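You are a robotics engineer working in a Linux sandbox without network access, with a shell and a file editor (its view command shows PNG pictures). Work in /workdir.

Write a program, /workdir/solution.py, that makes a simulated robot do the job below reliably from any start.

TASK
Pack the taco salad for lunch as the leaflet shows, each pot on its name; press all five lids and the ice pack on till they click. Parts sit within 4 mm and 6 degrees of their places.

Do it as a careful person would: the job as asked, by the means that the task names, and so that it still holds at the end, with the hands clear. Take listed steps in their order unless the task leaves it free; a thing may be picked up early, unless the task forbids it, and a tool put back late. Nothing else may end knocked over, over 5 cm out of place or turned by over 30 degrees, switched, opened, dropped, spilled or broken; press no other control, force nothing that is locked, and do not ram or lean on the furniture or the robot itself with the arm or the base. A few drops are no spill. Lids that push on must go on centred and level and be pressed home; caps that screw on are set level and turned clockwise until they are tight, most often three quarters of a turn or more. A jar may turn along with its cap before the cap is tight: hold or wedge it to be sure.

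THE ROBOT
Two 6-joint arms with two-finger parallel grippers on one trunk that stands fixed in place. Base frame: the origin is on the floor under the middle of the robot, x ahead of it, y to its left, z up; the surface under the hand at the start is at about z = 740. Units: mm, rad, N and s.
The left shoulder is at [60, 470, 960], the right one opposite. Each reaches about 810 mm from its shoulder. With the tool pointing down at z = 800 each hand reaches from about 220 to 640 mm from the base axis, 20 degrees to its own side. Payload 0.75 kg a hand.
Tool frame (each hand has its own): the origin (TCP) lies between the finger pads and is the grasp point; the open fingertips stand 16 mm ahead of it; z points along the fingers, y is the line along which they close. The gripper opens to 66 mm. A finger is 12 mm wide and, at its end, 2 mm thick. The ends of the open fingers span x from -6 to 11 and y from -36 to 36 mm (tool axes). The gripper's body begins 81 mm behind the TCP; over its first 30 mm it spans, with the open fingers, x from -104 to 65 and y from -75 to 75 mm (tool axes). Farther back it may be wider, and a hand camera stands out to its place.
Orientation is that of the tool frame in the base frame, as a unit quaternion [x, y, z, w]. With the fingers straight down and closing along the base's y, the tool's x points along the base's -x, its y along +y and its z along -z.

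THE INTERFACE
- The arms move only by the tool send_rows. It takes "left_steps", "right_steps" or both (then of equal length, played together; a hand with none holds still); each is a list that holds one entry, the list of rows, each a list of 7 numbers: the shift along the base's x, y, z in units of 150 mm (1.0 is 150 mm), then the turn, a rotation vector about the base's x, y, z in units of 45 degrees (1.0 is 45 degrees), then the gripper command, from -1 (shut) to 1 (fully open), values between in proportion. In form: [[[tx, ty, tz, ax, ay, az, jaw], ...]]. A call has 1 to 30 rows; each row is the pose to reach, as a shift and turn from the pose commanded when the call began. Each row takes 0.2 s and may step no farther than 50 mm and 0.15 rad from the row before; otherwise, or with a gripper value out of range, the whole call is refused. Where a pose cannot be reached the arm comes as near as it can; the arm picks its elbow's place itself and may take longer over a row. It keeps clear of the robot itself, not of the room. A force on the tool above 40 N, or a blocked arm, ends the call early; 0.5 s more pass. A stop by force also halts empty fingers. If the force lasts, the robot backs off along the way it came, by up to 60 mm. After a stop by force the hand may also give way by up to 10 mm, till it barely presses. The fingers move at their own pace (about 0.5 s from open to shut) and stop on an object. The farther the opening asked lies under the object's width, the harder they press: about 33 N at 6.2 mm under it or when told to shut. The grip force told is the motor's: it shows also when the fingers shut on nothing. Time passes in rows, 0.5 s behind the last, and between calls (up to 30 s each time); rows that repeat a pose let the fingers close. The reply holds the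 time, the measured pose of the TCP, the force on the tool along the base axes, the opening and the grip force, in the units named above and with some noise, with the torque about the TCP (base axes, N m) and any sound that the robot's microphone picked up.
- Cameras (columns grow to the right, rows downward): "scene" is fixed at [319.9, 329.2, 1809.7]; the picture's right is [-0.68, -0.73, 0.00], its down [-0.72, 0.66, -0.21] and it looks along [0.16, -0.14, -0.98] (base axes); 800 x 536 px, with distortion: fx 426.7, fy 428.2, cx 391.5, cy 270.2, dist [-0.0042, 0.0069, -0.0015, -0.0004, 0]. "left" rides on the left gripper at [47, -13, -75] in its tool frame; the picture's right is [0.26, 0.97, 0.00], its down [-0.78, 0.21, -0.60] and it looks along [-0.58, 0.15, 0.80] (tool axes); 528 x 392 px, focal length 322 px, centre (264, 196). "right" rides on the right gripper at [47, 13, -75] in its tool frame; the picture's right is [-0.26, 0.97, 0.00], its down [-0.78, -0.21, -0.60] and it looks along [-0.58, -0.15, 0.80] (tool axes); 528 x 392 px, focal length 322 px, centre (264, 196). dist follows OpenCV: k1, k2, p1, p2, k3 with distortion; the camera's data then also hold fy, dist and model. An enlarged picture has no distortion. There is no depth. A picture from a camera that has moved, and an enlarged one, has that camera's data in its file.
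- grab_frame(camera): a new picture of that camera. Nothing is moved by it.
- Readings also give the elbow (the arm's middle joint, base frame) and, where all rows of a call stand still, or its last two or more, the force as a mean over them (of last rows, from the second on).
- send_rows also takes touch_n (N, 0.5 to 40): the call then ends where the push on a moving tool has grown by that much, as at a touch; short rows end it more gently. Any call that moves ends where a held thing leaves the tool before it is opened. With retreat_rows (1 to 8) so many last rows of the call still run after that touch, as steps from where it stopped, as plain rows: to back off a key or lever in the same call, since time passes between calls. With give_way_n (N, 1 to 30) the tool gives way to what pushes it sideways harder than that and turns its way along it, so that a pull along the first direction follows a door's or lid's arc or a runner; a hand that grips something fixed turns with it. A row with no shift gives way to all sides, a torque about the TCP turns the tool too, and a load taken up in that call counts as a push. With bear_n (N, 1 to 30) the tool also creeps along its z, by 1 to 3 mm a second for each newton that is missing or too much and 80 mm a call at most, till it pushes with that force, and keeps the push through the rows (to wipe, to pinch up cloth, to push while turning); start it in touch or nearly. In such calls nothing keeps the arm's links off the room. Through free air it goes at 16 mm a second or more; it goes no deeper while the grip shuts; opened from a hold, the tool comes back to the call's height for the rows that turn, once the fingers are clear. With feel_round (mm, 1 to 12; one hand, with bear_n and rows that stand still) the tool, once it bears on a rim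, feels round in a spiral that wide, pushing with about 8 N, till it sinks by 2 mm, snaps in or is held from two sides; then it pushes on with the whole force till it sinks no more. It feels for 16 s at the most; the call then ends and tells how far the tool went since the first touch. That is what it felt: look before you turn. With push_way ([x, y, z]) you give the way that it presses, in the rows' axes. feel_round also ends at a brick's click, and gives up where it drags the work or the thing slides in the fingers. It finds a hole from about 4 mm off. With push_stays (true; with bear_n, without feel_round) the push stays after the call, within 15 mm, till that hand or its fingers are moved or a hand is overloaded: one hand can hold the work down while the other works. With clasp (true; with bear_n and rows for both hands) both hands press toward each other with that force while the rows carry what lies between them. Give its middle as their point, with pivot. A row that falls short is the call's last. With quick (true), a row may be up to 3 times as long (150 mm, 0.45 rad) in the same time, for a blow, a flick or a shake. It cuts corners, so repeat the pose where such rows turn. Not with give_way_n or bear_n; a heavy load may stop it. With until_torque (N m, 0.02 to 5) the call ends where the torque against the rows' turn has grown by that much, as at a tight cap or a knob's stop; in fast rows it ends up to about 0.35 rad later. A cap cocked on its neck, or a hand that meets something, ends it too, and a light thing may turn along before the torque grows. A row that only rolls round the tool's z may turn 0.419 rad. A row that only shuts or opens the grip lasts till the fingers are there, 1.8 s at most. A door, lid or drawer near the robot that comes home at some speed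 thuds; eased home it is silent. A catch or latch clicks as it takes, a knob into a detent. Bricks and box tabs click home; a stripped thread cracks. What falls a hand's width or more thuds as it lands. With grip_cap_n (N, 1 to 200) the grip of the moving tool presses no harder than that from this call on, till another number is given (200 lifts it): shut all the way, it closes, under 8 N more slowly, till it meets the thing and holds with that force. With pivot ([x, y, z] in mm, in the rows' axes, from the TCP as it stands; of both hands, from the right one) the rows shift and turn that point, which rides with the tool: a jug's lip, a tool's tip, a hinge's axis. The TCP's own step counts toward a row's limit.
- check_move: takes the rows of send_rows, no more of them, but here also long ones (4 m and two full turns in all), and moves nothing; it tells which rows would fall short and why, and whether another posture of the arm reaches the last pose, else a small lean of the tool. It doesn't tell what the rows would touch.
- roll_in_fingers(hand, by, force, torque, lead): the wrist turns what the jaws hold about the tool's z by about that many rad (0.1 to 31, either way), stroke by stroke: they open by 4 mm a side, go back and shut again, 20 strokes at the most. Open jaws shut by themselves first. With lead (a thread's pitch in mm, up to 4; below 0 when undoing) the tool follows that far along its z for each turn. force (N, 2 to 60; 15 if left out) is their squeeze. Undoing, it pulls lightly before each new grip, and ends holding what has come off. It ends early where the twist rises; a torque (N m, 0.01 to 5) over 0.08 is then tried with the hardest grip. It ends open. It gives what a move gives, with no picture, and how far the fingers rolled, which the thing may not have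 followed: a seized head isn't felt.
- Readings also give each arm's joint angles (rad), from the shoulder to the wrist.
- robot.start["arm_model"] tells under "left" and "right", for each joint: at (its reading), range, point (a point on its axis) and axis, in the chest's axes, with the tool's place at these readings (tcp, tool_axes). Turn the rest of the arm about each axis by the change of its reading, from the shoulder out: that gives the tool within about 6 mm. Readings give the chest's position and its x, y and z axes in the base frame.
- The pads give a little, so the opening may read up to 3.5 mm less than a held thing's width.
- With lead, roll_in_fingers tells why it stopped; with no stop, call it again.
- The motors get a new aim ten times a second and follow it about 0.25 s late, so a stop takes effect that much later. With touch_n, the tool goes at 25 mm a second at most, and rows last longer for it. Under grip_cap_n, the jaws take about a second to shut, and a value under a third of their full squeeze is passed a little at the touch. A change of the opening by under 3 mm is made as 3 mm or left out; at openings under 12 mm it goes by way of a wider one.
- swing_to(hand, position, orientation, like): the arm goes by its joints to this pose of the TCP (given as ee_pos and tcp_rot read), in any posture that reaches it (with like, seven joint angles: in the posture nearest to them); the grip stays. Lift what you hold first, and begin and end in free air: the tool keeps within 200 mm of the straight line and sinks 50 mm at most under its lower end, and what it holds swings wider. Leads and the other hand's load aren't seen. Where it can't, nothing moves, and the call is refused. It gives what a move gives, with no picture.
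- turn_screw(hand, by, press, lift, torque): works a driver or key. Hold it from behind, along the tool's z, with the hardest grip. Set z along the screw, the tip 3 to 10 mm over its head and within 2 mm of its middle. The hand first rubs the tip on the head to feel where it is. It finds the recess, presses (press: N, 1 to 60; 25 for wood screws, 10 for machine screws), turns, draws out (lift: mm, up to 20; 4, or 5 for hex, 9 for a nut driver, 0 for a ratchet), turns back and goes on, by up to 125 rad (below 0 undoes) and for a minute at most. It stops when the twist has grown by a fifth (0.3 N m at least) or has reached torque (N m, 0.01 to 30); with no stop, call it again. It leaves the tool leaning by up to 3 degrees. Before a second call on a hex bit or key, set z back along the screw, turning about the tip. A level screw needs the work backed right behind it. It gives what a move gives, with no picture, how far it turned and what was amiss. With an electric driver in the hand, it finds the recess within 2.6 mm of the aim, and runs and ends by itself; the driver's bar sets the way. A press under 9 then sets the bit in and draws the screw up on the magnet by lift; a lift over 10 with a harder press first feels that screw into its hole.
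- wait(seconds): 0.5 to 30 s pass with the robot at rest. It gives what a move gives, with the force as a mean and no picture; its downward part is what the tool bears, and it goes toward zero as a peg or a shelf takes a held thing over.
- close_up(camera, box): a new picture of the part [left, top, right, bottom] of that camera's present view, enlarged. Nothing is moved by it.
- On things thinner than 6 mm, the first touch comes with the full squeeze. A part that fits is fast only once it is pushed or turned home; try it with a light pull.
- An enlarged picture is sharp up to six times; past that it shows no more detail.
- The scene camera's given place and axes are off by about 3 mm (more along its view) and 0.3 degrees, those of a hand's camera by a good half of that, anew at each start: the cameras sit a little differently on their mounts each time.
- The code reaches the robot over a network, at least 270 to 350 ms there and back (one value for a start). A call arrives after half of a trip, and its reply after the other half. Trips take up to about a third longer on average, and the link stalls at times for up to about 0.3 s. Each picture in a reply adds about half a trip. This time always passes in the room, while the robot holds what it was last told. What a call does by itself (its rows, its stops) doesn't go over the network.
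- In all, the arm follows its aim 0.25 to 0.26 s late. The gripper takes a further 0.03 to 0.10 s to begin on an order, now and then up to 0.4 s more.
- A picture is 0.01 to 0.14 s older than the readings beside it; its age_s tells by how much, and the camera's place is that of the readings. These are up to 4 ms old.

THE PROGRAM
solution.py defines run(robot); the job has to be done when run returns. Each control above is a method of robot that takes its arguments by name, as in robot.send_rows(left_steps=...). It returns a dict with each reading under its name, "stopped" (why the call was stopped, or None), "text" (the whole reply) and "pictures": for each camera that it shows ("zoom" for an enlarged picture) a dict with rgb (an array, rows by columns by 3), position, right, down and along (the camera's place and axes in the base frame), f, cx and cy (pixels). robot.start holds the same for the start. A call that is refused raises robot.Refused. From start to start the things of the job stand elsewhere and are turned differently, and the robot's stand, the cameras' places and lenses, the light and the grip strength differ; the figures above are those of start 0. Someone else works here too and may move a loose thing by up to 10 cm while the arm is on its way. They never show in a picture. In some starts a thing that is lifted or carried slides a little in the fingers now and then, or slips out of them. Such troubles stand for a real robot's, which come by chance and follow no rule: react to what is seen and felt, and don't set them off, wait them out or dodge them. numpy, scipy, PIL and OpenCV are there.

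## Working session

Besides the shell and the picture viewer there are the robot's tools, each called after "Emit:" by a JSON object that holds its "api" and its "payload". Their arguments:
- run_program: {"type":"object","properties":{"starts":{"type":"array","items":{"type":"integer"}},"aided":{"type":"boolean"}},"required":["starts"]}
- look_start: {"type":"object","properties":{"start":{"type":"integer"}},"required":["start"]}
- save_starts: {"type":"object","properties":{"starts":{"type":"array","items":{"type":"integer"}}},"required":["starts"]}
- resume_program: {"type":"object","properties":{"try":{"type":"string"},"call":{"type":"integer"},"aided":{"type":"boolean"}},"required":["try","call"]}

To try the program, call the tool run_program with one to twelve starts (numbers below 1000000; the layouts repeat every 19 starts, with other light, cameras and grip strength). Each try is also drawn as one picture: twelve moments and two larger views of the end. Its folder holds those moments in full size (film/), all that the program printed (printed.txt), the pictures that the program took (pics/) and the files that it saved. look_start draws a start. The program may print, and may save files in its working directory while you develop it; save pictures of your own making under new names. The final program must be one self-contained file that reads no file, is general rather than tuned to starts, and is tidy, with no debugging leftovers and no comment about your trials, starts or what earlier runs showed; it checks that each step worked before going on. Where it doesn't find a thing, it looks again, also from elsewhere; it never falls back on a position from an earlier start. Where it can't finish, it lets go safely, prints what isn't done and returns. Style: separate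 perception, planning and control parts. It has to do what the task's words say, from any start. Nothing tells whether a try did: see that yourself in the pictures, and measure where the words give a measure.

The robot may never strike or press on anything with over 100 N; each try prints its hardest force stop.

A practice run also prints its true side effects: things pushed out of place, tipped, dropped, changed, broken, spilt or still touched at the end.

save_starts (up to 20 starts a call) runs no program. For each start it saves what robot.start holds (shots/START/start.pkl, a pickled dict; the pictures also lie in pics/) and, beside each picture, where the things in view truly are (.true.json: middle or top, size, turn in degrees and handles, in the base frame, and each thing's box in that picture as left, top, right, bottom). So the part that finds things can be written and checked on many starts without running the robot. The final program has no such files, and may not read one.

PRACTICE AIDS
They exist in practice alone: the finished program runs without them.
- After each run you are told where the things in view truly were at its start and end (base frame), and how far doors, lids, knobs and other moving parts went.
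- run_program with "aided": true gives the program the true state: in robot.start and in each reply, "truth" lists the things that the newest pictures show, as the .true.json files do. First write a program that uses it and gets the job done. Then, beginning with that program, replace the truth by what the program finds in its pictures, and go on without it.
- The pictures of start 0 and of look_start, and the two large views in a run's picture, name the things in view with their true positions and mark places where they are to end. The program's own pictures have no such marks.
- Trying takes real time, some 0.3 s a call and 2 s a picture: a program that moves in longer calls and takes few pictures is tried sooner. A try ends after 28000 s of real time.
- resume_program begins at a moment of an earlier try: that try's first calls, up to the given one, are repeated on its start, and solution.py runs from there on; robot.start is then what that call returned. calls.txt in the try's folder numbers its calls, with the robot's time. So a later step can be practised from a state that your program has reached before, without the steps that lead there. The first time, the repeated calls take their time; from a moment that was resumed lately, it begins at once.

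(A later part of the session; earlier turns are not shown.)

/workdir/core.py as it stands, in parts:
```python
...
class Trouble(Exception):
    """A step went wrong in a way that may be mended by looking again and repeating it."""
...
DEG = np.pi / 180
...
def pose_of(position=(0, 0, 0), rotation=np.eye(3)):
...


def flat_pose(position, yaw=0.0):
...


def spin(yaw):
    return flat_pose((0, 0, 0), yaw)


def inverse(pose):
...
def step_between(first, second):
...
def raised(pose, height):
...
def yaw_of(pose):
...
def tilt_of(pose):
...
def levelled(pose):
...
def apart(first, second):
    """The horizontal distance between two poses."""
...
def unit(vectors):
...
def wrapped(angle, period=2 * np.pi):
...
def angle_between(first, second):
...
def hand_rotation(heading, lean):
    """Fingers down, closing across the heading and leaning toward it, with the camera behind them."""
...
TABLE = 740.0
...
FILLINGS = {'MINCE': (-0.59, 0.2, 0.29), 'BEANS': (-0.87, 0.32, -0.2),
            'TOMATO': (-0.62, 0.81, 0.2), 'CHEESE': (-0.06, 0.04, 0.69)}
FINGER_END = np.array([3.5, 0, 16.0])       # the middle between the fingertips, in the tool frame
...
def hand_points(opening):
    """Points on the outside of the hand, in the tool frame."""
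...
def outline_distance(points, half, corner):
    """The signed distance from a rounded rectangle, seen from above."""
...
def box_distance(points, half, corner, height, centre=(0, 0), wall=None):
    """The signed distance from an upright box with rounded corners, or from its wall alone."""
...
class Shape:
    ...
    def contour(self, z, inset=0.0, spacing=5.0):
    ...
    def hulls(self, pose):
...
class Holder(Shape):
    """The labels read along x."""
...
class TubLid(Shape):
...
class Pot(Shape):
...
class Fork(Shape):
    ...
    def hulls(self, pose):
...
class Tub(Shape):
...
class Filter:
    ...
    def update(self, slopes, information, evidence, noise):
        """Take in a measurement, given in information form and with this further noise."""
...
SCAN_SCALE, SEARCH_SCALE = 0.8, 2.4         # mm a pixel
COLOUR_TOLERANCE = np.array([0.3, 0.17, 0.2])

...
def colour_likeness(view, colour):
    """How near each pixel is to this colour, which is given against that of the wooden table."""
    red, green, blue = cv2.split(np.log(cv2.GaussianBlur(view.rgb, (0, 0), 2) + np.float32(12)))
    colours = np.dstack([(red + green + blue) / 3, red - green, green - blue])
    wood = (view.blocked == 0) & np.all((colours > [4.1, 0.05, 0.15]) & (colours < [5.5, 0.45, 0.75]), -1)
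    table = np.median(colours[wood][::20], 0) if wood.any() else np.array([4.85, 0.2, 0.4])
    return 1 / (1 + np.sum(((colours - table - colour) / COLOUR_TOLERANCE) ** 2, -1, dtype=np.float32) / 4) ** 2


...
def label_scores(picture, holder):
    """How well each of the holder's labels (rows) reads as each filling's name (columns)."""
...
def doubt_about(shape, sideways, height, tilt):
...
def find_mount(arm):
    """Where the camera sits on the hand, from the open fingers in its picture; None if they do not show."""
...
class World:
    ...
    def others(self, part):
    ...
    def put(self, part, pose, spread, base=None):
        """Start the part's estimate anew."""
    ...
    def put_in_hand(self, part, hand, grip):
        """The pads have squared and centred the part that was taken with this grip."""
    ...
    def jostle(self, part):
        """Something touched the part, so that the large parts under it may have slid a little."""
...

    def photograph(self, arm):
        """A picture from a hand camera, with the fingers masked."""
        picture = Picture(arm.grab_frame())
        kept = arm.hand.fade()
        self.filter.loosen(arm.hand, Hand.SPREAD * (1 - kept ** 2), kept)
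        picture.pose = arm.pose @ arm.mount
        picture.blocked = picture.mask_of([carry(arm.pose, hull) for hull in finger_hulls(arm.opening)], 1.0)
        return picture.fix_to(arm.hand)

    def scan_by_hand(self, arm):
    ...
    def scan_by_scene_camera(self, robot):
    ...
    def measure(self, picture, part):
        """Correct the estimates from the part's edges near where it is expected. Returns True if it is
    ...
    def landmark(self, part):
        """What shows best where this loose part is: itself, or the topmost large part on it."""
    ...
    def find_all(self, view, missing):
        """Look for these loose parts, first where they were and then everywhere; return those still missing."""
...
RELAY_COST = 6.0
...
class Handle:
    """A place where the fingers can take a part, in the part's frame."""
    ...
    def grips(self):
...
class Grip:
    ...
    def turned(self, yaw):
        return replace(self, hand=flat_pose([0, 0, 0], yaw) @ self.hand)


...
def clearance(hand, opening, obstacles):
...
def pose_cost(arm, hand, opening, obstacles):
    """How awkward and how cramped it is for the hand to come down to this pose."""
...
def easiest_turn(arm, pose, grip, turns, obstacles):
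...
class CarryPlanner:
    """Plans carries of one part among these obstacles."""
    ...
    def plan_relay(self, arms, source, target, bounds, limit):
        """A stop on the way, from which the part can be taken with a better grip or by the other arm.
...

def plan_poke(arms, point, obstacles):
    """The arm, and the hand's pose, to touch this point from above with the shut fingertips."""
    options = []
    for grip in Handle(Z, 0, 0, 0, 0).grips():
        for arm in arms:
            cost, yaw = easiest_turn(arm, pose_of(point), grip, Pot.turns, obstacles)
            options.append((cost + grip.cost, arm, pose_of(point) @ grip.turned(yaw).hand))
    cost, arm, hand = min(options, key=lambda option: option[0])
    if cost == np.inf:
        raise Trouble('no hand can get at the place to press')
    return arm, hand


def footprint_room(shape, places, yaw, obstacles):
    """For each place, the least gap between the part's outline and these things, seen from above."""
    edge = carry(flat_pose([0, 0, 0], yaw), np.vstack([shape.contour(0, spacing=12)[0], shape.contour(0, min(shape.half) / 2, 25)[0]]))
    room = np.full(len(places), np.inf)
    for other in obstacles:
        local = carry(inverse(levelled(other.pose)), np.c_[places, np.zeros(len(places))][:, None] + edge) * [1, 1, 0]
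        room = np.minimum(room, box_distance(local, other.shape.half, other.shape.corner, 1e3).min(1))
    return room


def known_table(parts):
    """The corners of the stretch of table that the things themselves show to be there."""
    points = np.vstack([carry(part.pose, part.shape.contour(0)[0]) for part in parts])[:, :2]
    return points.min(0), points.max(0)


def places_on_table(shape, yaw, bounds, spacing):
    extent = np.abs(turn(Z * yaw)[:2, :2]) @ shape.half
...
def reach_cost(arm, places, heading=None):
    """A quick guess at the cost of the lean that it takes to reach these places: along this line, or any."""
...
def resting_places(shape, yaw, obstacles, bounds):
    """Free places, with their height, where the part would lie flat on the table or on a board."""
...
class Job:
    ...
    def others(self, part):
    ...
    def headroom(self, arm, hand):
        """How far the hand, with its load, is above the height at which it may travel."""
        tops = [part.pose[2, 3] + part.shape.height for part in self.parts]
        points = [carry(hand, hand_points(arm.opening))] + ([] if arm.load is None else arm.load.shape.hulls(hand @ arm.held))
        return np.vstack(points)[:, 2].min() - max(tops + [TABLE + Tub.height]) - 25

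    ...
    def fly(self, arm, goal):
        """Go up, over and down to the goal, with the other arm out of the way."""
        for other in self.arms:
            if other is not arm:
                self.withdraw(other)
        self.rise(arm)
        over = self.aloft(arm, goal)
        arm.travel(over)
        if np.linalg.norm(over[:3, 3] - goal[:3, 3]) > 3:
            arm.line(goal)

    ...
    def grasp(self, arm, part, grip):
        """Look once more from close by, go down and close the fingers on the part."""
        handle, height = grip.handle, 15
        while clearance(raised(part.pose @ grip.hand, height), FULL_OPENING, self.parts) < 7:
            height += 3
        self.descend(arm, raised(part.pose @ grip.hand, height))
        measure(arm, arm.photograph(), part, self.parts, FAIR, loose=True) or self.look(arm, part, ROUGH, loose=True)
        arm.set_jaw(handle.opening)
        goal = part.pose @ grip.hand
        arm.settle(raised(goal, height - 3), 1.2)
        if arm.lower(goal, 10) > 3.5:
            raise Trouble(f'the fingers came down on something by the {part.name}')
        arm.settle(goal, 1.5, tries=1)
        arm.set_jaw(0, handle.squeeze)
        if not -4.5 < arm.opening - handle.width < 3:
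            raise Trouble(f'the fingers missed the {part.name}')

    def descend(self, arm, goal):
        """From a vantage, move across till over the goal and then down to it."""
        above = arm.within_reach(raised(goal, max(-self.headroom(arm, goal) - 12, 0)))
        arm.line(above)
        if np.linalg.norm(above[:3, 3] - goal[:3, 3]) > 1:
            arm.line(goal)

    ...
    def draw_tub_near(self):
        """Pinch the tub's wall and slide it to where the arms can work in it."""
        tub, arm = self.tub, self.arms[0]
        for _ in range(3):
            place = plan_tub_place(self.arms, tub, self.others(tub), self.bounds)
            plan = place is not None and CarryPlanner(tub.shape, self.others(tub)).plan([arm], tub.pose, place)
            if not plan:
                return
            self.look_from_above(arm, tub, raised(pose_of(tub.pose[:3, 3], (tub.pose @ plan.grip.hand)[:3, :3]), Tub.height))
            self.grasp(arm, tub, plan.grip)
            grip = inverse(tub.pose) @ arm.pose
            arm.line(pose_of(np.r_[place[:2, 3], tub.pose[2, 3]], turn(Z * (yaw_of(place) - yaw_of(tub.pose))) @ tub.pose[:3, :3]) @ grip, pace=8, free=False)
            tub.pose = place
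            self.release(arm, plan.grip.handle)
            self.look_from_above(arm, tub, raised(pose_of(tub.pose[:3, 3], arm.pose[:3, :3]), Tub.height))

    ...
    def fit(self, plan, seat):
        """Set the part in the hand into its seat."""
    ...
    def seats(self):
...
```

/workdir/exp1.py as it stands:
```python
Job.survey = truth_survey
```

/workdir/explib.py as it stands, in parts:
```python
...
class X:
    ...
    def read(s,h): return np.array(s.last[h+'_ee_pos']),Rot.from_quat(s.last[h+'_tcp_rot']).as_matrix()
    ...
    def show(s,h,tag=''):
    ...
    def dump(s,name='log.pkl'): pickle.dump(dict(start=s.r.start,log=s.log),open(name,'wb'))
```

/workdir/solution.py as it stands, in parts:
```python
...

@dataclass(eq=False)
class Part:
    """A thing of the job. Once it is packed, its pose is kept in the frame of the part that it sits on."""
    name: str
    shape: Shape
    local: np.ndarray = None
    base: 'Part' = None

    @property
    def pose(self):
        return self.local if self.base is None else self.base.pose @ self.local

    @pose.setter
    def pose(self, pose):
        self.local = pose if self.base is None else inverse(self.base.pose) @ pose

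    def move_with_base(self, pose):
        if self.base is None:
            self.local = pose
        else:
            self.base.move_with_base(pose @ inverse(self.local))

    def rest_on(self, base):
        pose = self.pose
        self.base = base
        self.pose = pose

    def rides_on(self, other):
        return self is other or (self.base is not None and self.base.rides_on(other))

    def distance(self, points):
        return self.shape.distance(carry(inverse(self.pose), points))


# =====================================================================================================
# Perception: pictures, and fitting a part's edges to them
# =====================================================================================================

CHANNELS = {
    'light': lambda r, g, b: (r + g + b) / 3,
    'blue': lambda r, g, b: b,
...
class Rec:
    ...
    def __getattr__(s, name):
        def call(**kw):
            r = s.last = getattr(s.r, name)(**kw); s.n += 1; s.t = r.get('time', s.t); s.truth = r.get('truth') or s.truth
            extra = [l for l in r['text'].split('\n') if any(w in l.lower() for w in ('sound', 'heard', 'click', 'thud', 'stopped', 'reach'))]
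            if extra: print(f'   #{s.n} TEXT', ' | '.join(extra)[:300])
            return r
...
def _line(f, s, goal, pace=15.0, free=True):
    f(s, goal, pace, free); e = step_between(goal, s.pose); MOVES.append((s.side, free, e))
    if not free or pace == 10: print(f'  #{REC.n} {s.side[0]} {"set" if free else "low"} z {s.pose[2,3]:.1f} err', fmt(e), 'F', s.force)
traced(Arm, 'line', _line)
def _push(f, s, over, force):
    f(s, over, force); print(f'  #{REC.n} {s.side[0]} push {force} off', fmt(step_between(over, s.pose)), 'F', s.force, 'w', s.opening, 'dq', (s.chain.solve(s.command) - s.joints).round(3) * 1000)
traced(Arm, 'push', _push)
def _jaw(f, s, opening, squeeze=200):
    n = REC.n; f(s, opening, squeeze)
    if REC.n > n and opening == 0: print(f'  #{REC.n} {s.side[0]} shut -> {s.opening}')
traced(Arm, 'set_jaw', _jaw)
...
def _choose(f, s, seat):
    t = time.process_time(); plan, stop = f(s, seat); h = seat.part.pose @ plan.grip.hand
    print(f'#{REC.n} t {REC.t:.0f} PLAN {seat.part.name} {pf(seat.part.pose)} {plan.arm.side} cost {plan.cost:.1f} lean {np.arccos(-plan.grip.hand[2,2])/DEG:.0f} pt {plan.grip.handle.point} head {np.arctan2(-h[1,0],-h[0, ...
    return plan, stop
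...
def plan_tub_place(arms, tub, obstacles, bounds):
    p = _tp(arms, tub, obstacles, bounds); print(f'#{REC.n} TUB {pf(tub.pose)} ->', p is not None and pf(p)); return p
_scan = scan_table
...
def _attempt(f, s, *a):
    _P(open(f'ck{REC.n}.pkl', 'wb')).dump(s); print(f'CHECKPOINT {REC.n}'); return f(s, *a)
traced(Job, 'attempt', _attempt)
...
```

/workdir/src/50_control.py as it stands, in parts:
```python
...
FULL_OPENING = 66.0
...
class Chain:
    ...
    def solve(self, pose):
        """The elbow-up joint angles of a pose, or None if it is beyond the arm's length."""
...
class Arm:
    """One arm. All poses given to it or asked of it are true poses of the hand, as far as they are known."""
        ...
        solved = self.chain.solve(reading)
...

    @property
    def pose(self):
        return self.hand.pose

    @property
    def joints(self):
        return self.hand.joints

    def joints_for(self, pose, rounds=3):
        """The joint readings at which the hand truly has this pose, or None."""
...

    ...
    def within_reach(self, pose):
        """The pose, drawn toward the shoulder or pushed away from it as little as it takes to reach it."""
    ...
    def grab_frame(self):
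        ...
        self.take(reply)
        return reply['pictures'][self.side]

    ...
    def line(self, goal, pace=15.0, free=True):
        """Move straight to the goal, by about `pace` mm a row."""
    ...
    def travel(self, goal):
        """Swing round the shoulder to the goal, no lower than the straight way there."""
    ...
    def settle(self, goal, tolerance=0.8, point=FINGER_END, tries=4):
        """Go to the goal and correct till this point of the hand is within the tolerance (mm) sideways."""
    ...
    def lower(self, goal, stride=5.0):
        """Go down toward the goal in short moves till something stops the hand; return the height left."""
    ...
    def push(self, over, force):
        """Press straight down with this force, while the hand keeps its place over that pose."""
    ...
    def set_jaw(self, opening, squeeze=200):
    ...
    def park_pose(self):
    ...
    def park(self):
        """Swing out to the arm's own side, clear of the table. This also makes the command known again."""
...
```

```bash
cd /workdir && python3 - <<'E'
s=open('src/40_finding.py').read()
s=s.replace("    return 1 / (1 + np.sum(((colours - table - colour) / COLOUR_TOLERANCE) ** 2, -1, dtype=np.float32) / 4) ** 2\n",
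"    tolerance = COLOUR_TOLERANCE + 0.15 * np.abs(colour)\n    return 1 / (1 + np.sum(((colours - table - colour) / tolerance) ** 2, -1, dtype=np.float32) / 4) ** 2\n")
s=s.replace("np.array([0.3, 0.17, 0.2])","np.array([0.25, 0.15, 0.17])")
open('src/40_finding.py','w').write(s)
s=open('src/60_planning.py').read()
s=s.replace("flat_pose([0, 0, 0], yaw)","spin(yaw)")
s=s.replace('''def plan_poke(arms, point, obstacles):
    """The arm, and the hand's pose, to touch this point from above with the shut fingertips."""
    options = []
    for grip in Handle(Z, 0, 0, 0, 0).grips():
        for arm in arms:
            cost, yaw = easiest_turn(arm, pose_of(point), grip, Pot.turns, obstacles)
            options.append((cost + grip.cost, arm, pose_of(point) @ grip.turned(yaw).hand))
    cost, arm, hand = min(options, key=lambda option: option[0])
    if cost == np.inf:
        raise Trouble('no hand can get at the place to press')
    return arm, hand
''','''def plan_poke(arms, point, obstacles):
    """The arm, and the turn of its hand, to touch this point from above with the shut fingertips."""
    options = []
    for grip, arm in itertools.product(Handle(Z, 0, 0, 0, 0).grips(), arms):
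        cost, yaw = easiest_turn(arm, pose_of(point), grip, Pot.turns, obstacles)
        options.append((cost + grip.cost + 3 * arm.parked, arm, grip.turned(yaw).hand[:3, :3]))
    cost, arm, rotation = min(options, key=lambda option: option[0])
    if cost == np.inf:
        raise Trouble('no hand can get at the place to press')
    return arm, rotation


def plan_rest(arm, source, obstacles, bounds):
    """A place near the source where the arm can lay down its load as it holds it."""
    load = arm.load
    grip = replace(arm.grip, hand=inverse(load.local))
    options = []
    if tilt_of(source) < 3 * DEG and source[2, 3] < TABLE + 10:
        free = footprint_room(load.shape, source[None, :2, 3], yaw_of(source), [part for part in obstacles if not isinstance(part.shape, Board)])
        options += [(0, levelled(source))] * int(free[0] > -2)
    for yaw in yaw_of(source) + np.array([0] if len(load.shape.turns) > 2 else [0, 30, -30, 60, -60, 90]) * DEG:
        places = resting_places(load.shape, yaw, obstacles, bounds)
        costs = 1 + np.linalg.norm(places - source[:3, 3], axis=1) / 100 + reach_cost(arm, places)
        options += [(costs[k], flat_pose(places[k], yaw)) for k in np.argsort(costs)[:200:5]]
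    for _, place in sorted(options, key=lambda option: option[0]):
        cost, yaw = easiest_turn(arm, place, grip, load.shape.turns, obstacles)
        if cost < 15:
            return place @ spin(yaw)
    raise Trouble(f'there is no place to lay down the {load.name}')
''')
s=s.replace('''        local = carry(inverse(levelled(other.pose)), np.c_[places, np.zeros(len(places))][:, None] + edge) * [1, 1, 0]
        room = np.minimum(room, box_distance(local, other.shape.half, other.shape.corner, 1e3).min(1))''','''        local = carry(inverse(levelled(other.pose)), np.c_[places, np.zeros(len(places))][:, None] + edge)
        room = np.minimum(room, outline_distance(local, other.shape.half, other.shape.corner).min(1))''')
s+='''

@dataclass(eq=False)
class Seat:
    """Where a part belongs on its base. Heights are counted from there."""
    part: Part
    base: Part
    offset: tuple           # in the base's frame
    landmark: Part          # the large part that is measured to find the seat
    entry: float            # the height at which the part meets the base if it is off centre
    rest: float = 0.0       # the height at which it lies till it is pressed
    slack: float = 4.0      # the most by which it may be found higher than that
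    play: float = 0.3       # how far it can shift in the seat
    presses: int = 0        # how many more times it may be pressed; none once it has clicked

    @property
    def pose(self):
        return self.base.pose @ pose_of(self.offset)

    @property
    def misfit(self):
        """How far the part is from its seat: sideways, above its resting height, and turned."""
        pose = inverse(self.pose) @ self.part.pose
        height = carry(pose, self.part.shape.contour(0)[0] / 2)[:, 2].max() - self.rest
        turned = 0 if len(self.part.shape.turns) > 2 else wrapped(yaw_of(pose), 2 * np.pi / len(self.part.shape.turns))
        return np.linalg.norm(pose[:2, 3]), height, np.hypot(tilt_of(pose), turned)

    @property
    def ideal(self):
        """The pose that agrees best with the part's estimate, among those that it can have in the seat."""
        pose = inverse(self.pose) @ self.part.pose
        place = [*np.clip(pose[:2, 3], -self.play, self.play), self.rest if self.presses else 0]
        return self.pose @ flat_pose(place, yaw_of(pose))


def plan_holder_seat(world):
    return Seat(world.holder, world.tub, (0, 0, Tub.ledge), world.tub, Tub.height - Tub.ledge, slack=6, play=3)


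def plan_filling(world, names):
    """The seats that follow the holder's, in the leaflet's order. The lids are shared out from left to right."""
    holder, tub = world.holder, world.tub
    pots = [Seat(world.pots[name], holder, (*well, Holder.label_z), holder, Holder.ring_top - Holder.label_z)
            for name, well in zip(names, Holder.wells)]
    pairs = zip(sorted(pots, key=lambda seat: -seat.pose[1, 3]), sorted(world.lids, key=lambda lid: -lid.pose[1, 3]))
    lids = [Seat(lid, pot.part, (0, 0, Pot.height - 9), holder, 9, rest=1, slack=3, presses=3) for pot, lid in pairs]
    return [*pots, *lids,
            Seat(world.fork, holder, (1, 0, Holder.cradle_floor), holder, 12, play=3),
            Seat(world.tub_lid, tub, (0, 0, Tub.height - 9), tub, 9, rest=1, presses=3),
            Seat(world.ice, world.tub_lid, (0, 0, TubLid.height), world.tub_lid, 10, rest=6, slack=3.5, presses=3)]


def plan_carry(arms, seat, obstacles, bounds):
    """The next carry toward the seat, and the place where it ends if that is only a stop on the way."""
    part = seat.part
    planner = CarryPlanner(part.shape, obstacles)
    direct = planner.plan(arms, part.pose, seat.pose)
    limit = direct.cost - RELAY_COST if direct else np.inf
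    relay = limit > 2 and planner.plan_relay(arms, part.pose, seat.pose, bounds, limit)
    if not relay and not direct:
        raise Trouble(f'there is no way to carry the {part.name}')
    return relay or (direct, None)
'''
open('src/60_planning.py','w').write(s)
E
cat > src/65_handling.py <<'E'


# =====================================================================================================
# Control: getting about, and handling the parts by sight and touch
# =====================================================================================================

PRESS_FORCES = (8, 13, 17, 21, 25, 28, 31)
HOPS = [(0, 0), (0, 0)] + [(radius * np.cos(angle), radius * np.sin(angle))
                           for radius, first in ((1.8, 0), (3.4, 30)) for angle in (first + np.array([0, 180, 60, 240, 120, 300])) * DEG]


class Hands:
    def __init__(self, arms, world):
        self.arms, self.world = arms, world

    # ---- getting about

    def headroom(self, arm, hand):
        """How far the hand, with its load, is above the height at which it may travel."""
        tops = [part.pose[2, 3] + part.shape.height for part in self.world.parts]
        points = [carry(hand, hand_points(arm.opening))] + (arm.load.shape.hulls(hand @ arm.load.local) if arm.load else [])
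        return np.vstack(points)[:, 2].min() - max(tops + [TABLE + Tub.height]) - 25

    def aloft(self, arm, hand):
        return arm.within_reach(raised(hand, max(-self.headroom(arm, hand), 0)))

    def rise(self, arm):
        height = -self.headroom(arm, arm.pose)
        if height > 8:
            if height > 45:
                arm.line(arm.within_reach(raised(arm.pose, 40)), free=False)
            arm.line(self.aloft(arm, arm.pose), pace=20)

    def withdraw(self, arm):
        if not arm.parked:
            self.rise(arm)
            arm.travel(arm.park_pose())
            arm.park()

    def fly(self, arm, goal):
        """Go up, over and down to the goal, with the other arm out of the way."""
        for other in self.arms:
            if other is not arm:
                self.withdraw(other)
        self.rise(arm)
        over = self.aloft(arm, goal)
        arm.travel(over)
        if np.linalg.norm(over[:3, 3] - goal[:3, 3]) > 3:
            arm.line(goal)

    def descend(self, arm, goal):
        """From a vantage, move across till over the goal and then down to it."""
        above = arm.within_reach(raised(goal, max(-self.headroom(arm, goal) - 12, 0)))
        arm.line(above)
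        if np.linalg.norm(above[:3, 3] - goal[:3, 3]) > 1:
            arm.line(goal)

    # ---- looking

    def look(self, arm, part):
        picture = self.world.photograph(arm)
        if not self.world.measure(picture, part):
            raise Trouble(f'the {part.name} is not seen where it should be')
        return picture

    def go_to_vantage(self, arm, hand, part):
        """Go to where the camera sees the part that the hand will meet at this pose."""
        back = 20 + 0.45 * part.shape.half[0]
        pose = hand @ pose_of([back, 0, -2 * back])
        self.fly(arm, arm.within_reach(pose @ pose_of([0, 0, min(self.headroom(arm, pose), 0) / -hand[2, 2]])))

    def go_to_look_past_load(self, arm, hand):
        """Go to where the camera sees, beyond the load, the place that this will have at that pose."""
        sights = arm.load.shape.hulls(hand @ arm.load.local)[0] - carry(hand, arm.mount[:3, 3])
        ahead = unit(-hand[:3, 0] * [1, 1, 0])
        slope = np.max(sights @ ahead / np.maximum(-sights[:, 2], 40))
        height = max(-self.headroom(arm, hand), 0)
        self.fly(arm, arm.within_reach(pose_of(Z * height - ahead * min(slope * height + 45, 150)) @ hand))

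    # ---- taking and letting go

    def grasp(self, arm, part, grip):
        """Look once more from close by, go down and close the fingers on the part."""
        handle, height = grip.handle, 15
        while clearance(raised(part.pose @ grip.hand, height), FULL_OPENING, self.world.parts) < 7:
            height += 3
        self.descend(arm, raised(part.pose @ grip.hand, height))
        self.look(arm, part)
        arm.set_jaw(handle.opening)
        goal = part.pose @ grip.hand
        arm.settle(raised(goal, height - 3), 1.2)
        if arm.lower(goal, 8) > 3.5:
            raise Trouble(f'the fingers came down on something by the {part.name}')
        arm.settle(goal, 1.5, tries=1)
        arm.grip = grip
        arm.set_jaw(0, handle.squeeze)
        self.world.jostle(part)
        if not arm.holding:
            raise Trouble(f'the fingers missed the {part.name}')

    def lift(self, arm, part):
        arm.load = part
        self.world.put_in_hand(part, arm.hand, arm.grip.hand)
        arm.line(raised(arm.pose, 25), pace=8)
        self.look(arm, part)

    def lay_down(self, arm, place):
        """Set the load down on the table or a board."""
        part = arm.load
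        self.fly(arm, raised(place @ inverse(part.local), 15))
        self.world.measure(self.world.photograph(arm), part)
        arm.lower(raised(place @ inverse(part.local), -4))
        self.let_go(arm)

    def let_go(self, arm, base=None):
        """Open the fingers no more than it takes, go up clear of everything, and open them fully."""
        part, arm.load = arm.load, None
        if part is not None and base is not None:
            self.world.put(part, part.pose, doubt_about(part.shape, 2, 2, 1.5), base)
        elif part is not None:
            self.world.put(part, levelled(part.pose), doubt_about(part.shape, 3, 3, 1))
        if arm.grip is not None:
            arm.set_jaw(arm.grip.handle.opening)
            arm.grip = None
        self.rise(arm)
        arm.set_jaw(FULL_OPENING)

    def slide(self, arm, part, place):
        """Draw the part that the fingers pinch along the table to this place."""
        shift = flat_pose([*place[:2, 3], 0], yaw_of(place)) @ inverse(flat_pose([*part.pose[:2, 3], 0], yaw_of(part.pose)))
        arm.line(shift @ arm.pose, pace=8, free=False)
        self.world.put(part, levelled(shift @ part.pose), doubt_about(part.shape, 6, 0.3, 0.05))
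        self.let_go(arm)

    # ---- fitting and pressing

    def insert(self, arm, seat, yaw):
        """Set the load into its seat. While it stops on the rim, lift it, look again and try a little aside."""
        part, world = arm.load, self.world

        def goal(height, shift=(0, 0)):
            return pose_of([*shift, height]) @ seat.pose @ spin(yaw) @ inverse(part.local)

        def look():
            picture = self.look(arm, part)
            seen = world.measure(picture, seat.landmark)
            if seen and seat.base is not seat.landmark:
                world.measure(picture, seat.base)
            return seen

        for count, shift in enumerate(HOPS):
            if count % 4 == 0:
                self.go_to_look_past_load(arm, goal(min(seat.entry, 50 * part.shape.large)))
                if look() is False:
                    raise Trouble(f'the {seat.landmark.name} is not seen where it should be')
                if pose_cost(arm, goal(0), arm.grip.handle.opening, world.others(part)) > 40:
                    raise Trouble(f'the {part.name} cannot be put in as it is held')
                self.descend(arm, goal(seat.entry + 7))
            look()
            arm.settle(goal(seat.entry + 3, shift), 0.5, part.local[:3, 3])
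            arm.lower(goal(seat.rest - 3, shift))
            world.jostle(seat.base)
            self.look(arm, part)
            if seat.misfit[1] < seat.slack:
                arm.push(arm.pose, 0)
                return self.let_go(arm, seat.base)
            arm.line(raised(arm.pose, 10), free=False)
        raise Trouble(f'the {part.name} does not go into its seat')

    def press(self, seat):
        """Press on the middle of the part with the shut fingertips, harder and harder till it clicks."""
        part = seat.part
        arm, rotation = plan_poke(self.arms, carry(part.pose, Z * part.shape.height), self.world.others(part))
        low_edge = FINGER_END - X * np.clip(rotation[2, 0] * 100, -5, 5)

        def touch(height):
            return pose_of(carry(part.pose, Z * (part.shape.height + height)) - rotation @ low_edge, rotation)

        self.go_to_vantage(arm, touch(0), part)
        self.look(arm, part)
        self.descend(arm, touch(25))
        self.look(arm, part)
        arm.set_jaw(0)
        arm.settle(touch(5), 1)
        clicks = arm.clicks
        if arm.lower(touch(-4), 4) < 1.5 and arm.lower(touch(-12), 4) < 1.5:
            raise Trouble(f'the fingers did not meet the {part.name}')
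        for force in PRESS_FORCES:
            if arm.clicks == clicks:
                arm.push(touch(0), force)
        arm.push(touch(0), 1)
        self.world.jostle(part)
        self.let_go(arm)
        return arm.clicks > clicks
E
cat > src/70_job.py <<'E'


# =====================================================================================================
# The job
# =====================================================================================================

MOST_STEPS, MOST_TROUBLES = 130, 20
LOOKOUTS = [(320, 330), (320, -280), (320, 90), (320, -60), (450, 420), (450, -380), (450, 200), (450, -150)]


class Job:
    """Works step by step. Each step is chosen from the state of things, so that one which fails is repeated."""

    def __init__(self, robot):
        self.robot = robot
        self.arms = [Arm(robot, side) for side in ('left', 'right')]
        self.world = World([arm.hand for arm in self.arms])
        self.hands = Hands(self.arms, self.world)
        self.seats = [plan_holder_seat(self.world)]
        self.unmounted, self.uncalibrated = list(self.arms), list(self.arms)
        self.names = self.bounds = self.source = self.tub_place = None
        self.troubles = 0
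        self.muddled = True

    def next_step(self):
        world = self.world
        if self.muddled:
            return self.take_stock
        if self.uncalibrated:
            return self.calibrate
        if world.tub_lid.base is None and (self.tub_place is None or apart(self.tub_place, world.tub.pose) > 20):
            return self.draw_tub_near
        for seat in self.seats:
            if seat.part.base is not seat.base:
                return partial(self.carry, seat)
            if not seat.part.checked:
                return partial(self.inspect, seat)
            if seat.presses:
                return partial(self.press, seat)
        if len(self.seats) == 1:
            return lambda: self.seats.extend(plan_filling(world, self.names))
        return None

    def work(self):
        for _ in range(MOST_STEPS):
            step = self.next_step()
            if step is None:
                return
            try:
                step()
            except (Trouble, self.robot.Refused) as trouble:
                print(f'Trouble: {trouble}')
                self.troubles, self.muddled = self.troubles + 1, True
                if self.troubles > MOST_TROUBLES:
                    return

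    def finish(self):
        """Lay down whatever is still held, move the arms clear, and say what is not done."""
        for arm in self.arms:
            for action in (self.unload, self.hands.let_go, self.hands.withdraw):
                try:
                    action(arm)
                except (Trouble, self.robot.Refused) as trouble:
                    print(f'Trouble: {trouble}')
        undone = [part.name for part in self.world.everything if not part.checked and part not in [self.world.tub, *self.world.boards]]
        print('Not packed: ' + ', '.join(undone) if undone else 'The lunch is packed.')

    def start(self):
        for arm in self.arms:
            self.check_mount(arm)
            arm.park()

    # ---- taking stock

    def check_mount(self, arm):
        mount = find_mount(arm) if arm in self.unmounted else None
        if mount is not None:
            arm.mount = mount
            self.unmounted.remove(arm)

    def take_stock(self):
        """Get the hands clear, find all loose things, and lay down what is still held."""
        for arm in self.arms:
            if arm.load is None or not arm.holding:
                self.hands.let_go(arm)
            self.hands.withdraw(arm)
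        self.survey()
        for arm in self.arms:
            self.unload(arm)
        self.muddled = False

    def unload(self, arm):
        if arm.load is not None:
            self.hands.lay_down(arm, plan_rest(arm, self.source, self.world.parts, self.bounds))

    def views(self):
        """Views of the table: from the scene camera, and from the free hands at one lookout after another."""
        yield self.world.scan_by_scene_camera(self.robot)
        for x, y in LOOKOUTS:
            arm = self.arms[y < 0]
            if arm.load is None:
                self.hands.fly(arm, arm.within_reach(pose_of([x, y, TABLE + 280], hand_rotation(0, -12 * DEG))))
                yield self.world.scan_by_hand(arm)

    def survey(self):
        world = self.world
        missing = [part for part in world.everything if part.base is None]
        for count, view in enumerate(self.views()):
            missing = world.find_all(view, missing)
            sought = [part for part in missing if part not in world.boards or (part.local is None and count < 4)]
            if not sought:
                break
        unknown = [part.name for part in missing if part.local is None and part not in world.boards]
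        if unknown:
            raise Trouble(f'not found: {", ".join(unknown)}')
        if self.bounds is None:
            self.bounds = known_table(world.parts)

    def calibrate(self):
        """Look at a large flat part from several sides to learn how a hand truly stands; read the holder's labels."""
        world, arm = self.world, self.uncalibrated[-1]
        part = sorted([world.holder, world.tub_lid], key=lambda part: -part.pose[1, 3])[self.arms.index(arm)]
        bearing = np.arctan2(*(part.pose[:3, 3] - arm.chain.shoulder)[1::-1])
        readings, views = [], 0
        for swivel, lean in np.array([(0, 0), (55, 0), (-55, 0), (0, 20), (25, -12), (-25, -12)]) * DEG:
            hand = pose_of(part.pose[:3, 3], hand_rotation(bearing + swivel, lean)) @ pose_of([70, 0, -170])
            self.hands.fly(arm, self.hands.aloft(arm, hand))
            self.check_mount(arm)
            picture = world.photograph(arm)
            if world.measure(picture, part) and world.measure(picture, part):
                views += 1
                readings += [label_scores(picture, part)] if part is world.holder else []
            if views >= 4:
                break
        else:
            raise Trouble(f'the {arm.side} camera does not see the {part.name} well')
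        if readings:
            self.names = read_names(readings)
        self.uncalibrated.remove(arm)

    # ---- packing

    def draw_tub_near(self):
        """Pinch the tub's wall and slide it to where the arms can work in it."""
        world, hands, tub, arm = self.world, self.hands, self.world.tub, self.arms[0]
        planned = tub.pose
        place = plan_tub_place(self.arms, tub, world.others(tub), self.bounds)
        planner = CarryPlanner(tub.shape, world.others(tub))
        planner.grips = [grip for grip in planner.grips if clearance(tub.pose @ grip.hand, grip.handle.opening, world.parts) > 2]
        plan = place is not None and planner.plan([arm], tub.pose, place)
        if not plan:
            self.tub_place = tub.pose
            return
        rotation = (tub.pose @ plan.grip.hand)[:3, :3]
        hands.go_to_vantage(arm, pose_of(tub.pose[:3, 3] + Z * Tub.height, rotation), tub)
        hands.look(arm, tub)
        if apart(tub.pose, planned) < 15:
            hands.grasp(arm, tub, plan.grip)
            hands.slide(arm, tub, place)
            hands.go_to_vantage(arm, pose_of(tub.pose[:3, 3] + Z * Tub.height, arm.pose[:3, :3]), tub)
            hands.look(arm, tub)
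            self.tub_place = place

    def carry(self, seat):
        """Take the part to its seat, or to a stop on the way there."""
        hands, part = self.hands, seat.part
        plan, stop = plan_carry(self.arms, seat, self.world.others(part), self.bounds)
        arm, source, target = plan.arm, part.pose, seat.pose
        if stop is None and part.shape.large:
            hand = raised(seat.pose @ plan.grip.turned(plan.turn).hand, seat.entry + 10)
            hands.go_to_vantage(arm, hand, seat.landmark)
            hands.look(arm, seat.landmark)
            hands.descend(arm, raised(hand, 20))
            hands.look(arm, seat.landmark)
        hands.go_to_vantage(arm, part.pose @ plan.grip.hand, part)
        hands.look(arm, part)
        if max(apart(part.pose, source), apart(seat.pose, target)) > 15 or angle_between(part.pose[:3, 2], source[:3, 2]) > 5 * DEG:
            return
        hands.grasp(arm, part, plan.grip)
        self.source = part.pose
        hands.lift(arm, part)
        if stop is not None:
            return hands.lay_down(arm, stop @ spin(plan.turn))
        clicks = arm.clicks
        hands.insert(arm, seat, plan.turn)
        if arm.clicks > clicks:
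            seat.presses = 0

    def inspect(self, seat):
        """See whether the part sits well; one that does not counts as loose again."""
        world, part = self.world, seat.part
        arm = min(self.arms, key=lambda arm: (arm.parked, np.linalg.norm(arm.chain.shoulder - part.pose[:3, 3])))
        heading = np.arctan2(*(part.pose[:3, 3] - arm.chain.shoulder)[1::-1])
        top = carry(part.pose, Z * part.shape.height)
        self.hands.go_to_vantage(arm, pose_of(top, hand_rotation(heading, 0)), part if part.shape.large else seat.landmark)
        picture = world.photograph(arm)
        world.measure(picture, seat.landmark)
        seen = world.measure(picture, part)
        sideways, height, turned = seat.misfit
        if seen and sideways < 3.5 and abs(height) < seat.slack + seat.rest and turned < 5 * DEG:
            world.put(part, seat.ideal, doubt_about(part.shape, min(seat.play, 0.7), 0.4, 0.2), seat.base)
            part.checked = True
        else:
            world.put(part, part.pose, doubt_about(part.shape, 2, 2, 2))
            if not seen:
                raise Trouble(f'the {part.name} is not seen in its seat')

    def press(self, seat):
        clicked = self.hands.press(seat)
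        seat.presses = 0 if clicked else seat.presses - 1
        self.world.put(seat.part, seat.ideal, doubt_about(seat.part.shape, 1, 1, 1), seat.base)
        if not clicked:
            print(f'The {seat.part.name} has not clicked.')


def run(robot):
    job = Job(robot)
    job.start()
    job.work()
    job.finish()
E
cat >> src/40_finding.py <<'E'


def read_names(scores):
    """The name on each of the holder's labels, from their scores in several pictures."""
    means = np.sum(scores, 0) / np.maximum(np.count_nonzero(scores, 0), 1)
    order = max(itertools.permutations(range(4)), key=lambda order: means[range(4), order].sum())
    if np.sort(means[range(4), order])[1] < 0.45:
        raise Trouble('the labels on the holder cannot be read')
    return [list(FILLINGS)[index] for index in order]
E
python3 - <<'E'
s=open('/workdir/src/50_control.py').read()
s=s.replace('''    def joints_for(self''','''    @property
    def holding(self):
        """Whether the fingers stand as wide as what they were set on."""
        return self.grip is not None and -4.5 < self.opening - self.grip.handle.width < 3

    def joints_for(self''')
open('/workdir/src/50_control.py','w').write(s)
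E
cat > dev.py <<'E'


# ---------------- development logging (not part of the final program)
import pickle, time, traceback, sys, os
np.set_printoptions(suppress=True, linewidth=220, precision=1, sign=' ')
def fmt(step): return np.r_[step[:3], step[3:] / DEG]
def pf(p): return f'[{p[0,3]:.1f} {p[1,3]:.1f} {p[2,3]:.1f} y{yaw_of(p)/DEG:.0f} t{tilt_of(p)/DEG:.1f}]'
class Rec:
    def __init__(s, robot): s.r, s.n, s.log, s.start, s.Refused, s.t, s.truth = robot, 0, [], robot.start, robot.Refused, 0, robot.start.get('truth')
    def __getattr__(s, name):
        def call(**kw):
            r = s.last = getattr(s.r, name)(**kw); s.n += 1; s.t = r.get('time', s.t); s.truth = r.get('truth') or s.truth
            extra = [l for l in r['text'].split('\n') if any(w in l.lower() for w in ('sound', 'heard', 'click', 'thud', 'stopped', 'reach'))]
            if extra: print(f'   #{s.n} TEXT', ' | '.join(extra)[:300])
            return r
        return call
REC = None; LOG = dict(pics={}, fits=[], moves=[], events=[], pushes=[]); JOB = None
def to_plain(shape):
    if isinstance(shape, Group): return ('Group', [(to_plain(s), p) for s, p in shape.members], [(to_plain(s), p) for s, p in shape.bystanders])
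    return (type(shape).__name__, dict(vars(shape)))
def keep(picture):
    if not hasattr(picture, 'tag'):
        picture.tag = REC.n; big = picture.rgb.shape[1] > 600
        LOG['pics'][REC.n] = dict(jpg=cv2.imencode('.jpg', picture.rgb, [1, 93 if big else 97, cv2.IMWRITE_JPEG_SAMPLING_FACTOR, cv2.IMWRITE_JPEG_SAMPLING_FACTOR_444])[1], pose=picture.pose, f=picture.focal, c=picture.centre, blocked=cv2.imencode('.png', picture.blocked)[1], state=getattr(picture, 'state', None))
_fit = fit_pose; LAST = []; NAME = ['']
def fit_pose(picture, shape, guess, spread, hulls=(), margin=1.5):
    f = _fit(picture, shape, guess, spread, hulls, margin); keep(picture); LAST.append(f)
    LOG['fits'].append((picture.tag, NAME[0], pickle.dumps(to_plain(shape)), guess, spread, list(hulls), f.pose, f.found, f.sought, picture.pose))
    return f
def traced(cls, name):
    def deco(show):
        f = getattr(cls, name); setattr(cls, name, lambda self, *a, **k: show(f, self, *a, **k))
    return deco
def ident(fr): return None if fr is None else JOB.world.everything.index(fr) if isinstance(fr, Part) else 'scene' if fr is JOB.world.scene else 'left' if fr is JOB.arms[0].hand else 'right'
USED = []
@traced(World, 'absorb')
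def _(f, s, picture, part, fit):
    USED.append(fit); LOG['events'].append(('see', picture.tag, ident(picture.carrier), getattr(picture, 'state', None), picture.pose, ident(part), part.pose, fit.pose, fit.information, fit.pull, fit.found, fit.sought)); f(s, picture, part, fit)
@traced(World, 'put')
def _(f, s, part, pose, spread, base=None):
    f(s, part, pose, spread, base); LOG['events'].append(('put', REC.n, ident(part), ident(base), part.local, spread))
@traced(World, 'jostle')
def _(f, s, part):
    f(s, part); LOG['events'].append(('jostle', REC.n, ident(part)))
@traced(World, 'measure')
def _(f, s, picture, part):
    LAST.clear(); USED.clear(); NAME[0] = part.name; p0 = part.pose; r = f(s, picture, part)
    k = [i for i, x in enumerate(LAST) if USED and x is USED[0]]
    print(f'   #{picture.tag} see {part.name}{"(held)" if isinstance(part.root, Hand) else ""} {r}', ' '.join(('*' if i in k else '') + f'{x.found}/{x.sought}' for i, x in enumerate(LAST)), fmt(step_between(p0, USED[0].pose)) if USED else '', '->', pf(part.pose)); return r
@traced(World, 'find')
def _(f, s, view, part, found):
    LAST.clear(); USED.clear(); NAME[0] = part.name; keep(view); r = f(s, view, part, found)
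    print(f'   #{view.tag} find {part.name} {r}', (f'{USED[0].found}/{USED[0].sought} ' + pf(part.pose)) if r else ' '.join(f'{x.found}/{x.sought}' for x in LAST)); return r
@traced(World, 'photograph')
def _(f, s, arm):
    p = f(s, arm); p.state = dict(side=arm.side, joints=arm.joints, reading=arm.hand.reading, mount=arm.mount, opening=arm.opening, load=arm.load and arm.load.name); return p
@traced(Arm, 'follow')
def _(f, s, path, free=True):
    e = dict(n=REC.n, side=s.side, start=s.joints, path=np.array(path), free=free, load=s.load and s.load.name, state=s.friction.state.copy(), before=s.command); s.sent = []
    f(s, path, free); e.update(end=s.joints, sent=[s.chain.solve(c) for c in s.sent], force=s.force); LOG['moves'].append(e)
@traced(Arm, 'play')
def _(f, s, commands, **o):
    s.sent = commands; f(s, commands, **o)
@traced(Arm, 'line')
def _(f, s, goal, pace=15.0, free=True):
    f(s, goal, pace, free); e = step_between(goal, s.pose)
    if pace in (4, 10): print(f'  #{REC.n} {s.side[0]} {"set" if free else "low"} z {s.pose[2,3]:.1f} err', fmt(e), 'F', s.force)
@traced(Arm, 'push')
def _(f, s, over, force):
    q = s.joints; f(s, over, force); LOG['pushes'].append((REC.n, s.side, force, q, s.joints, s.chain.solve(s.command), s.force)); print(f'  #{REC.n} {s.side[0]} push {force} off', fmt(step_between(over, s.pose)), 'F', s.force)
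@traced(Arm, 'set_jaw')
def _(f, s, opening, squeeze=200):
    n = REC.n; f(s, opening, squeeze)
    if REC.n > n and opening == 0: print(f'  #{REC.n} {s.side[0]} shut -> {s.opening}')
_pc = plan_carry
def plan_carry(arms, seat, *a):
    t = time.process_time(); plan, stop = _pc(arms, seat, *a); h = seat.part.pose @ plan.grip.hand
    print(f' PLAN {seat.part.name} {pf(seat.part.pose)} {plan.arm.side} cost {plan.cost:.1f} lean {np.arccos(-plan.grip.hand[2,2])/DEG:.0f} pt {plan.grip.handle.point} head {np.arctan2(-h[1,0],-h[0,0])/DEG:.0f} stop {stop is not None and pf(stop)} cpu {time.process_time()-t:.1f}')
    return plan, stop
_tp = plan_tub_place
def plan_tub_place(arms, tub, obstacles, bounds):
    p = _tp(arms, tub, obstacles, bounds); print(f' TUB {pf(tub.pose)} ->', p is not None and pf(p)); return p
_mf = Seat.misfit.fget
def _misfit(s):
    m = _mf(s); print(f'  #{REC.n} MISFIT {sys._getframe(1).f_code.co_name} {s.part.name} side {m[0]:.1f} height {m[1]:.1f} turn {m[2]/DEG:.1f}'); return m
Seat.misfit = property(_misfit)
class _P(pickle.Pickler):
    def persistent_id(s, o): return 'robot' if o is REC else o.__name__ if isinstance(o, type) and globals().get(o.__name__) is o else None
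class _U(pickle.Unpickler):
    def persistent_load(s, k): return REC if k == 'robot' else globals()[k]
STOP = lambda job: False
@traced(Job, 'next_step')
def _(f, s):
    _P(open(f'ck{REC.n}.pkl', 'wb')).dump(s); step = None if STOP(s) else f(s)
    if step: print(f'STEP #{REC.n} t {REC.t:.0f}', getattr(step, 'func', step).__name__, *[a.part.name for a in getattr(step, 'args', [])], flush=True)
    return step
RESUME = None
def dev_run(robot, body=None):
    global REC, JOB
    REC = Rec(robot); t0 = time.time()
    try:
        if RESUME:
            JOB = _U(open(f'/workdir/runs/{RESUME[0]}/ck{RESUME[1]}.pkl', 'rb')).load(); REC.n = RESUME[1]
        else:
            JOB = Job(REC); JOB.start()
        (body or Job.work)(JOB); JOB.finish()
    except Exception: traceback.print_exc(file=sys.stdout)
    print('END calls', REC.n, 'sim', REC.t, 'real', round(time.time() - t0), 'cpu', round(time.process_time()), 'troubles', JOB.troubles)
    LOG['start'] = {k: v for k, v in robot.start.items() if k != 'pictures'}; pickle.dump(LOG, open('log.pkl', 'wb'))
def run(robot): dev_run(robot)
E
echo "MOST_TROUBLES = 4" > exp1.py; ./build.sh dev exp1.py; python3 -c "import solution"; python3 -m pyflakes core.py 2>/dev/null | head; ./r tmp/a.py | cut -c1-120
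```

```text
0 missing [] 0 off ['pot lid 8 0 tilt 1', 'grey board 528 4 tilt 0'] cpu 9.9 1.2
1 missing [] 0 off ['grey board 531 -1 tilt 0'] cpu 9.9 1.8
3 missing ['wooden board'] 1 off ['tub lid 8 0 tilt 0', 'holder 8 0 tilt 0', 'mince pot 6 0 tilt 10', 'grey board 542 -5
4 missing [] 0 off ['ice pack 8 1 tilt 3'] cpu 10.1 1.4
7 missing [] 0 off ['ice pack 10 -1 tilt 6'] cpu 10.3 1.3
13 missing ['pot lid', 'ice pack', 'fork', 'mince pot', 'grey board', 'wooden board'] 6 off ['holder 10 1 tilt 0', 'tub 
14 missing [] 0 off ['ice pack 6 0 tilt 12'] cpu 10.2 1.2
15 missing [] 0 off ['pot lid 3 0 tilt 10', 'mince pot 1 0 tilt 10'] cpu 9.7 1.4
18 missing [] 0 off ['grey board 535 -13 tilt 0'] cpu 10.0 1.2
21 missing ['holder', 'mince pot', 'tomato pot', 'cheese pot', 'wooden board'] 5 off ['tub lid 12 1 tilt 0', 'tub 11 -1 
25 missing [] 0 off [] cpu 10.4 1.1
32 missing ['holder', 'tub', 'pot lid', 'pot lid', 'pot lid', 'pot lid', 'fork', 'mince pot', 'beans pot', 'tomato pot',
```

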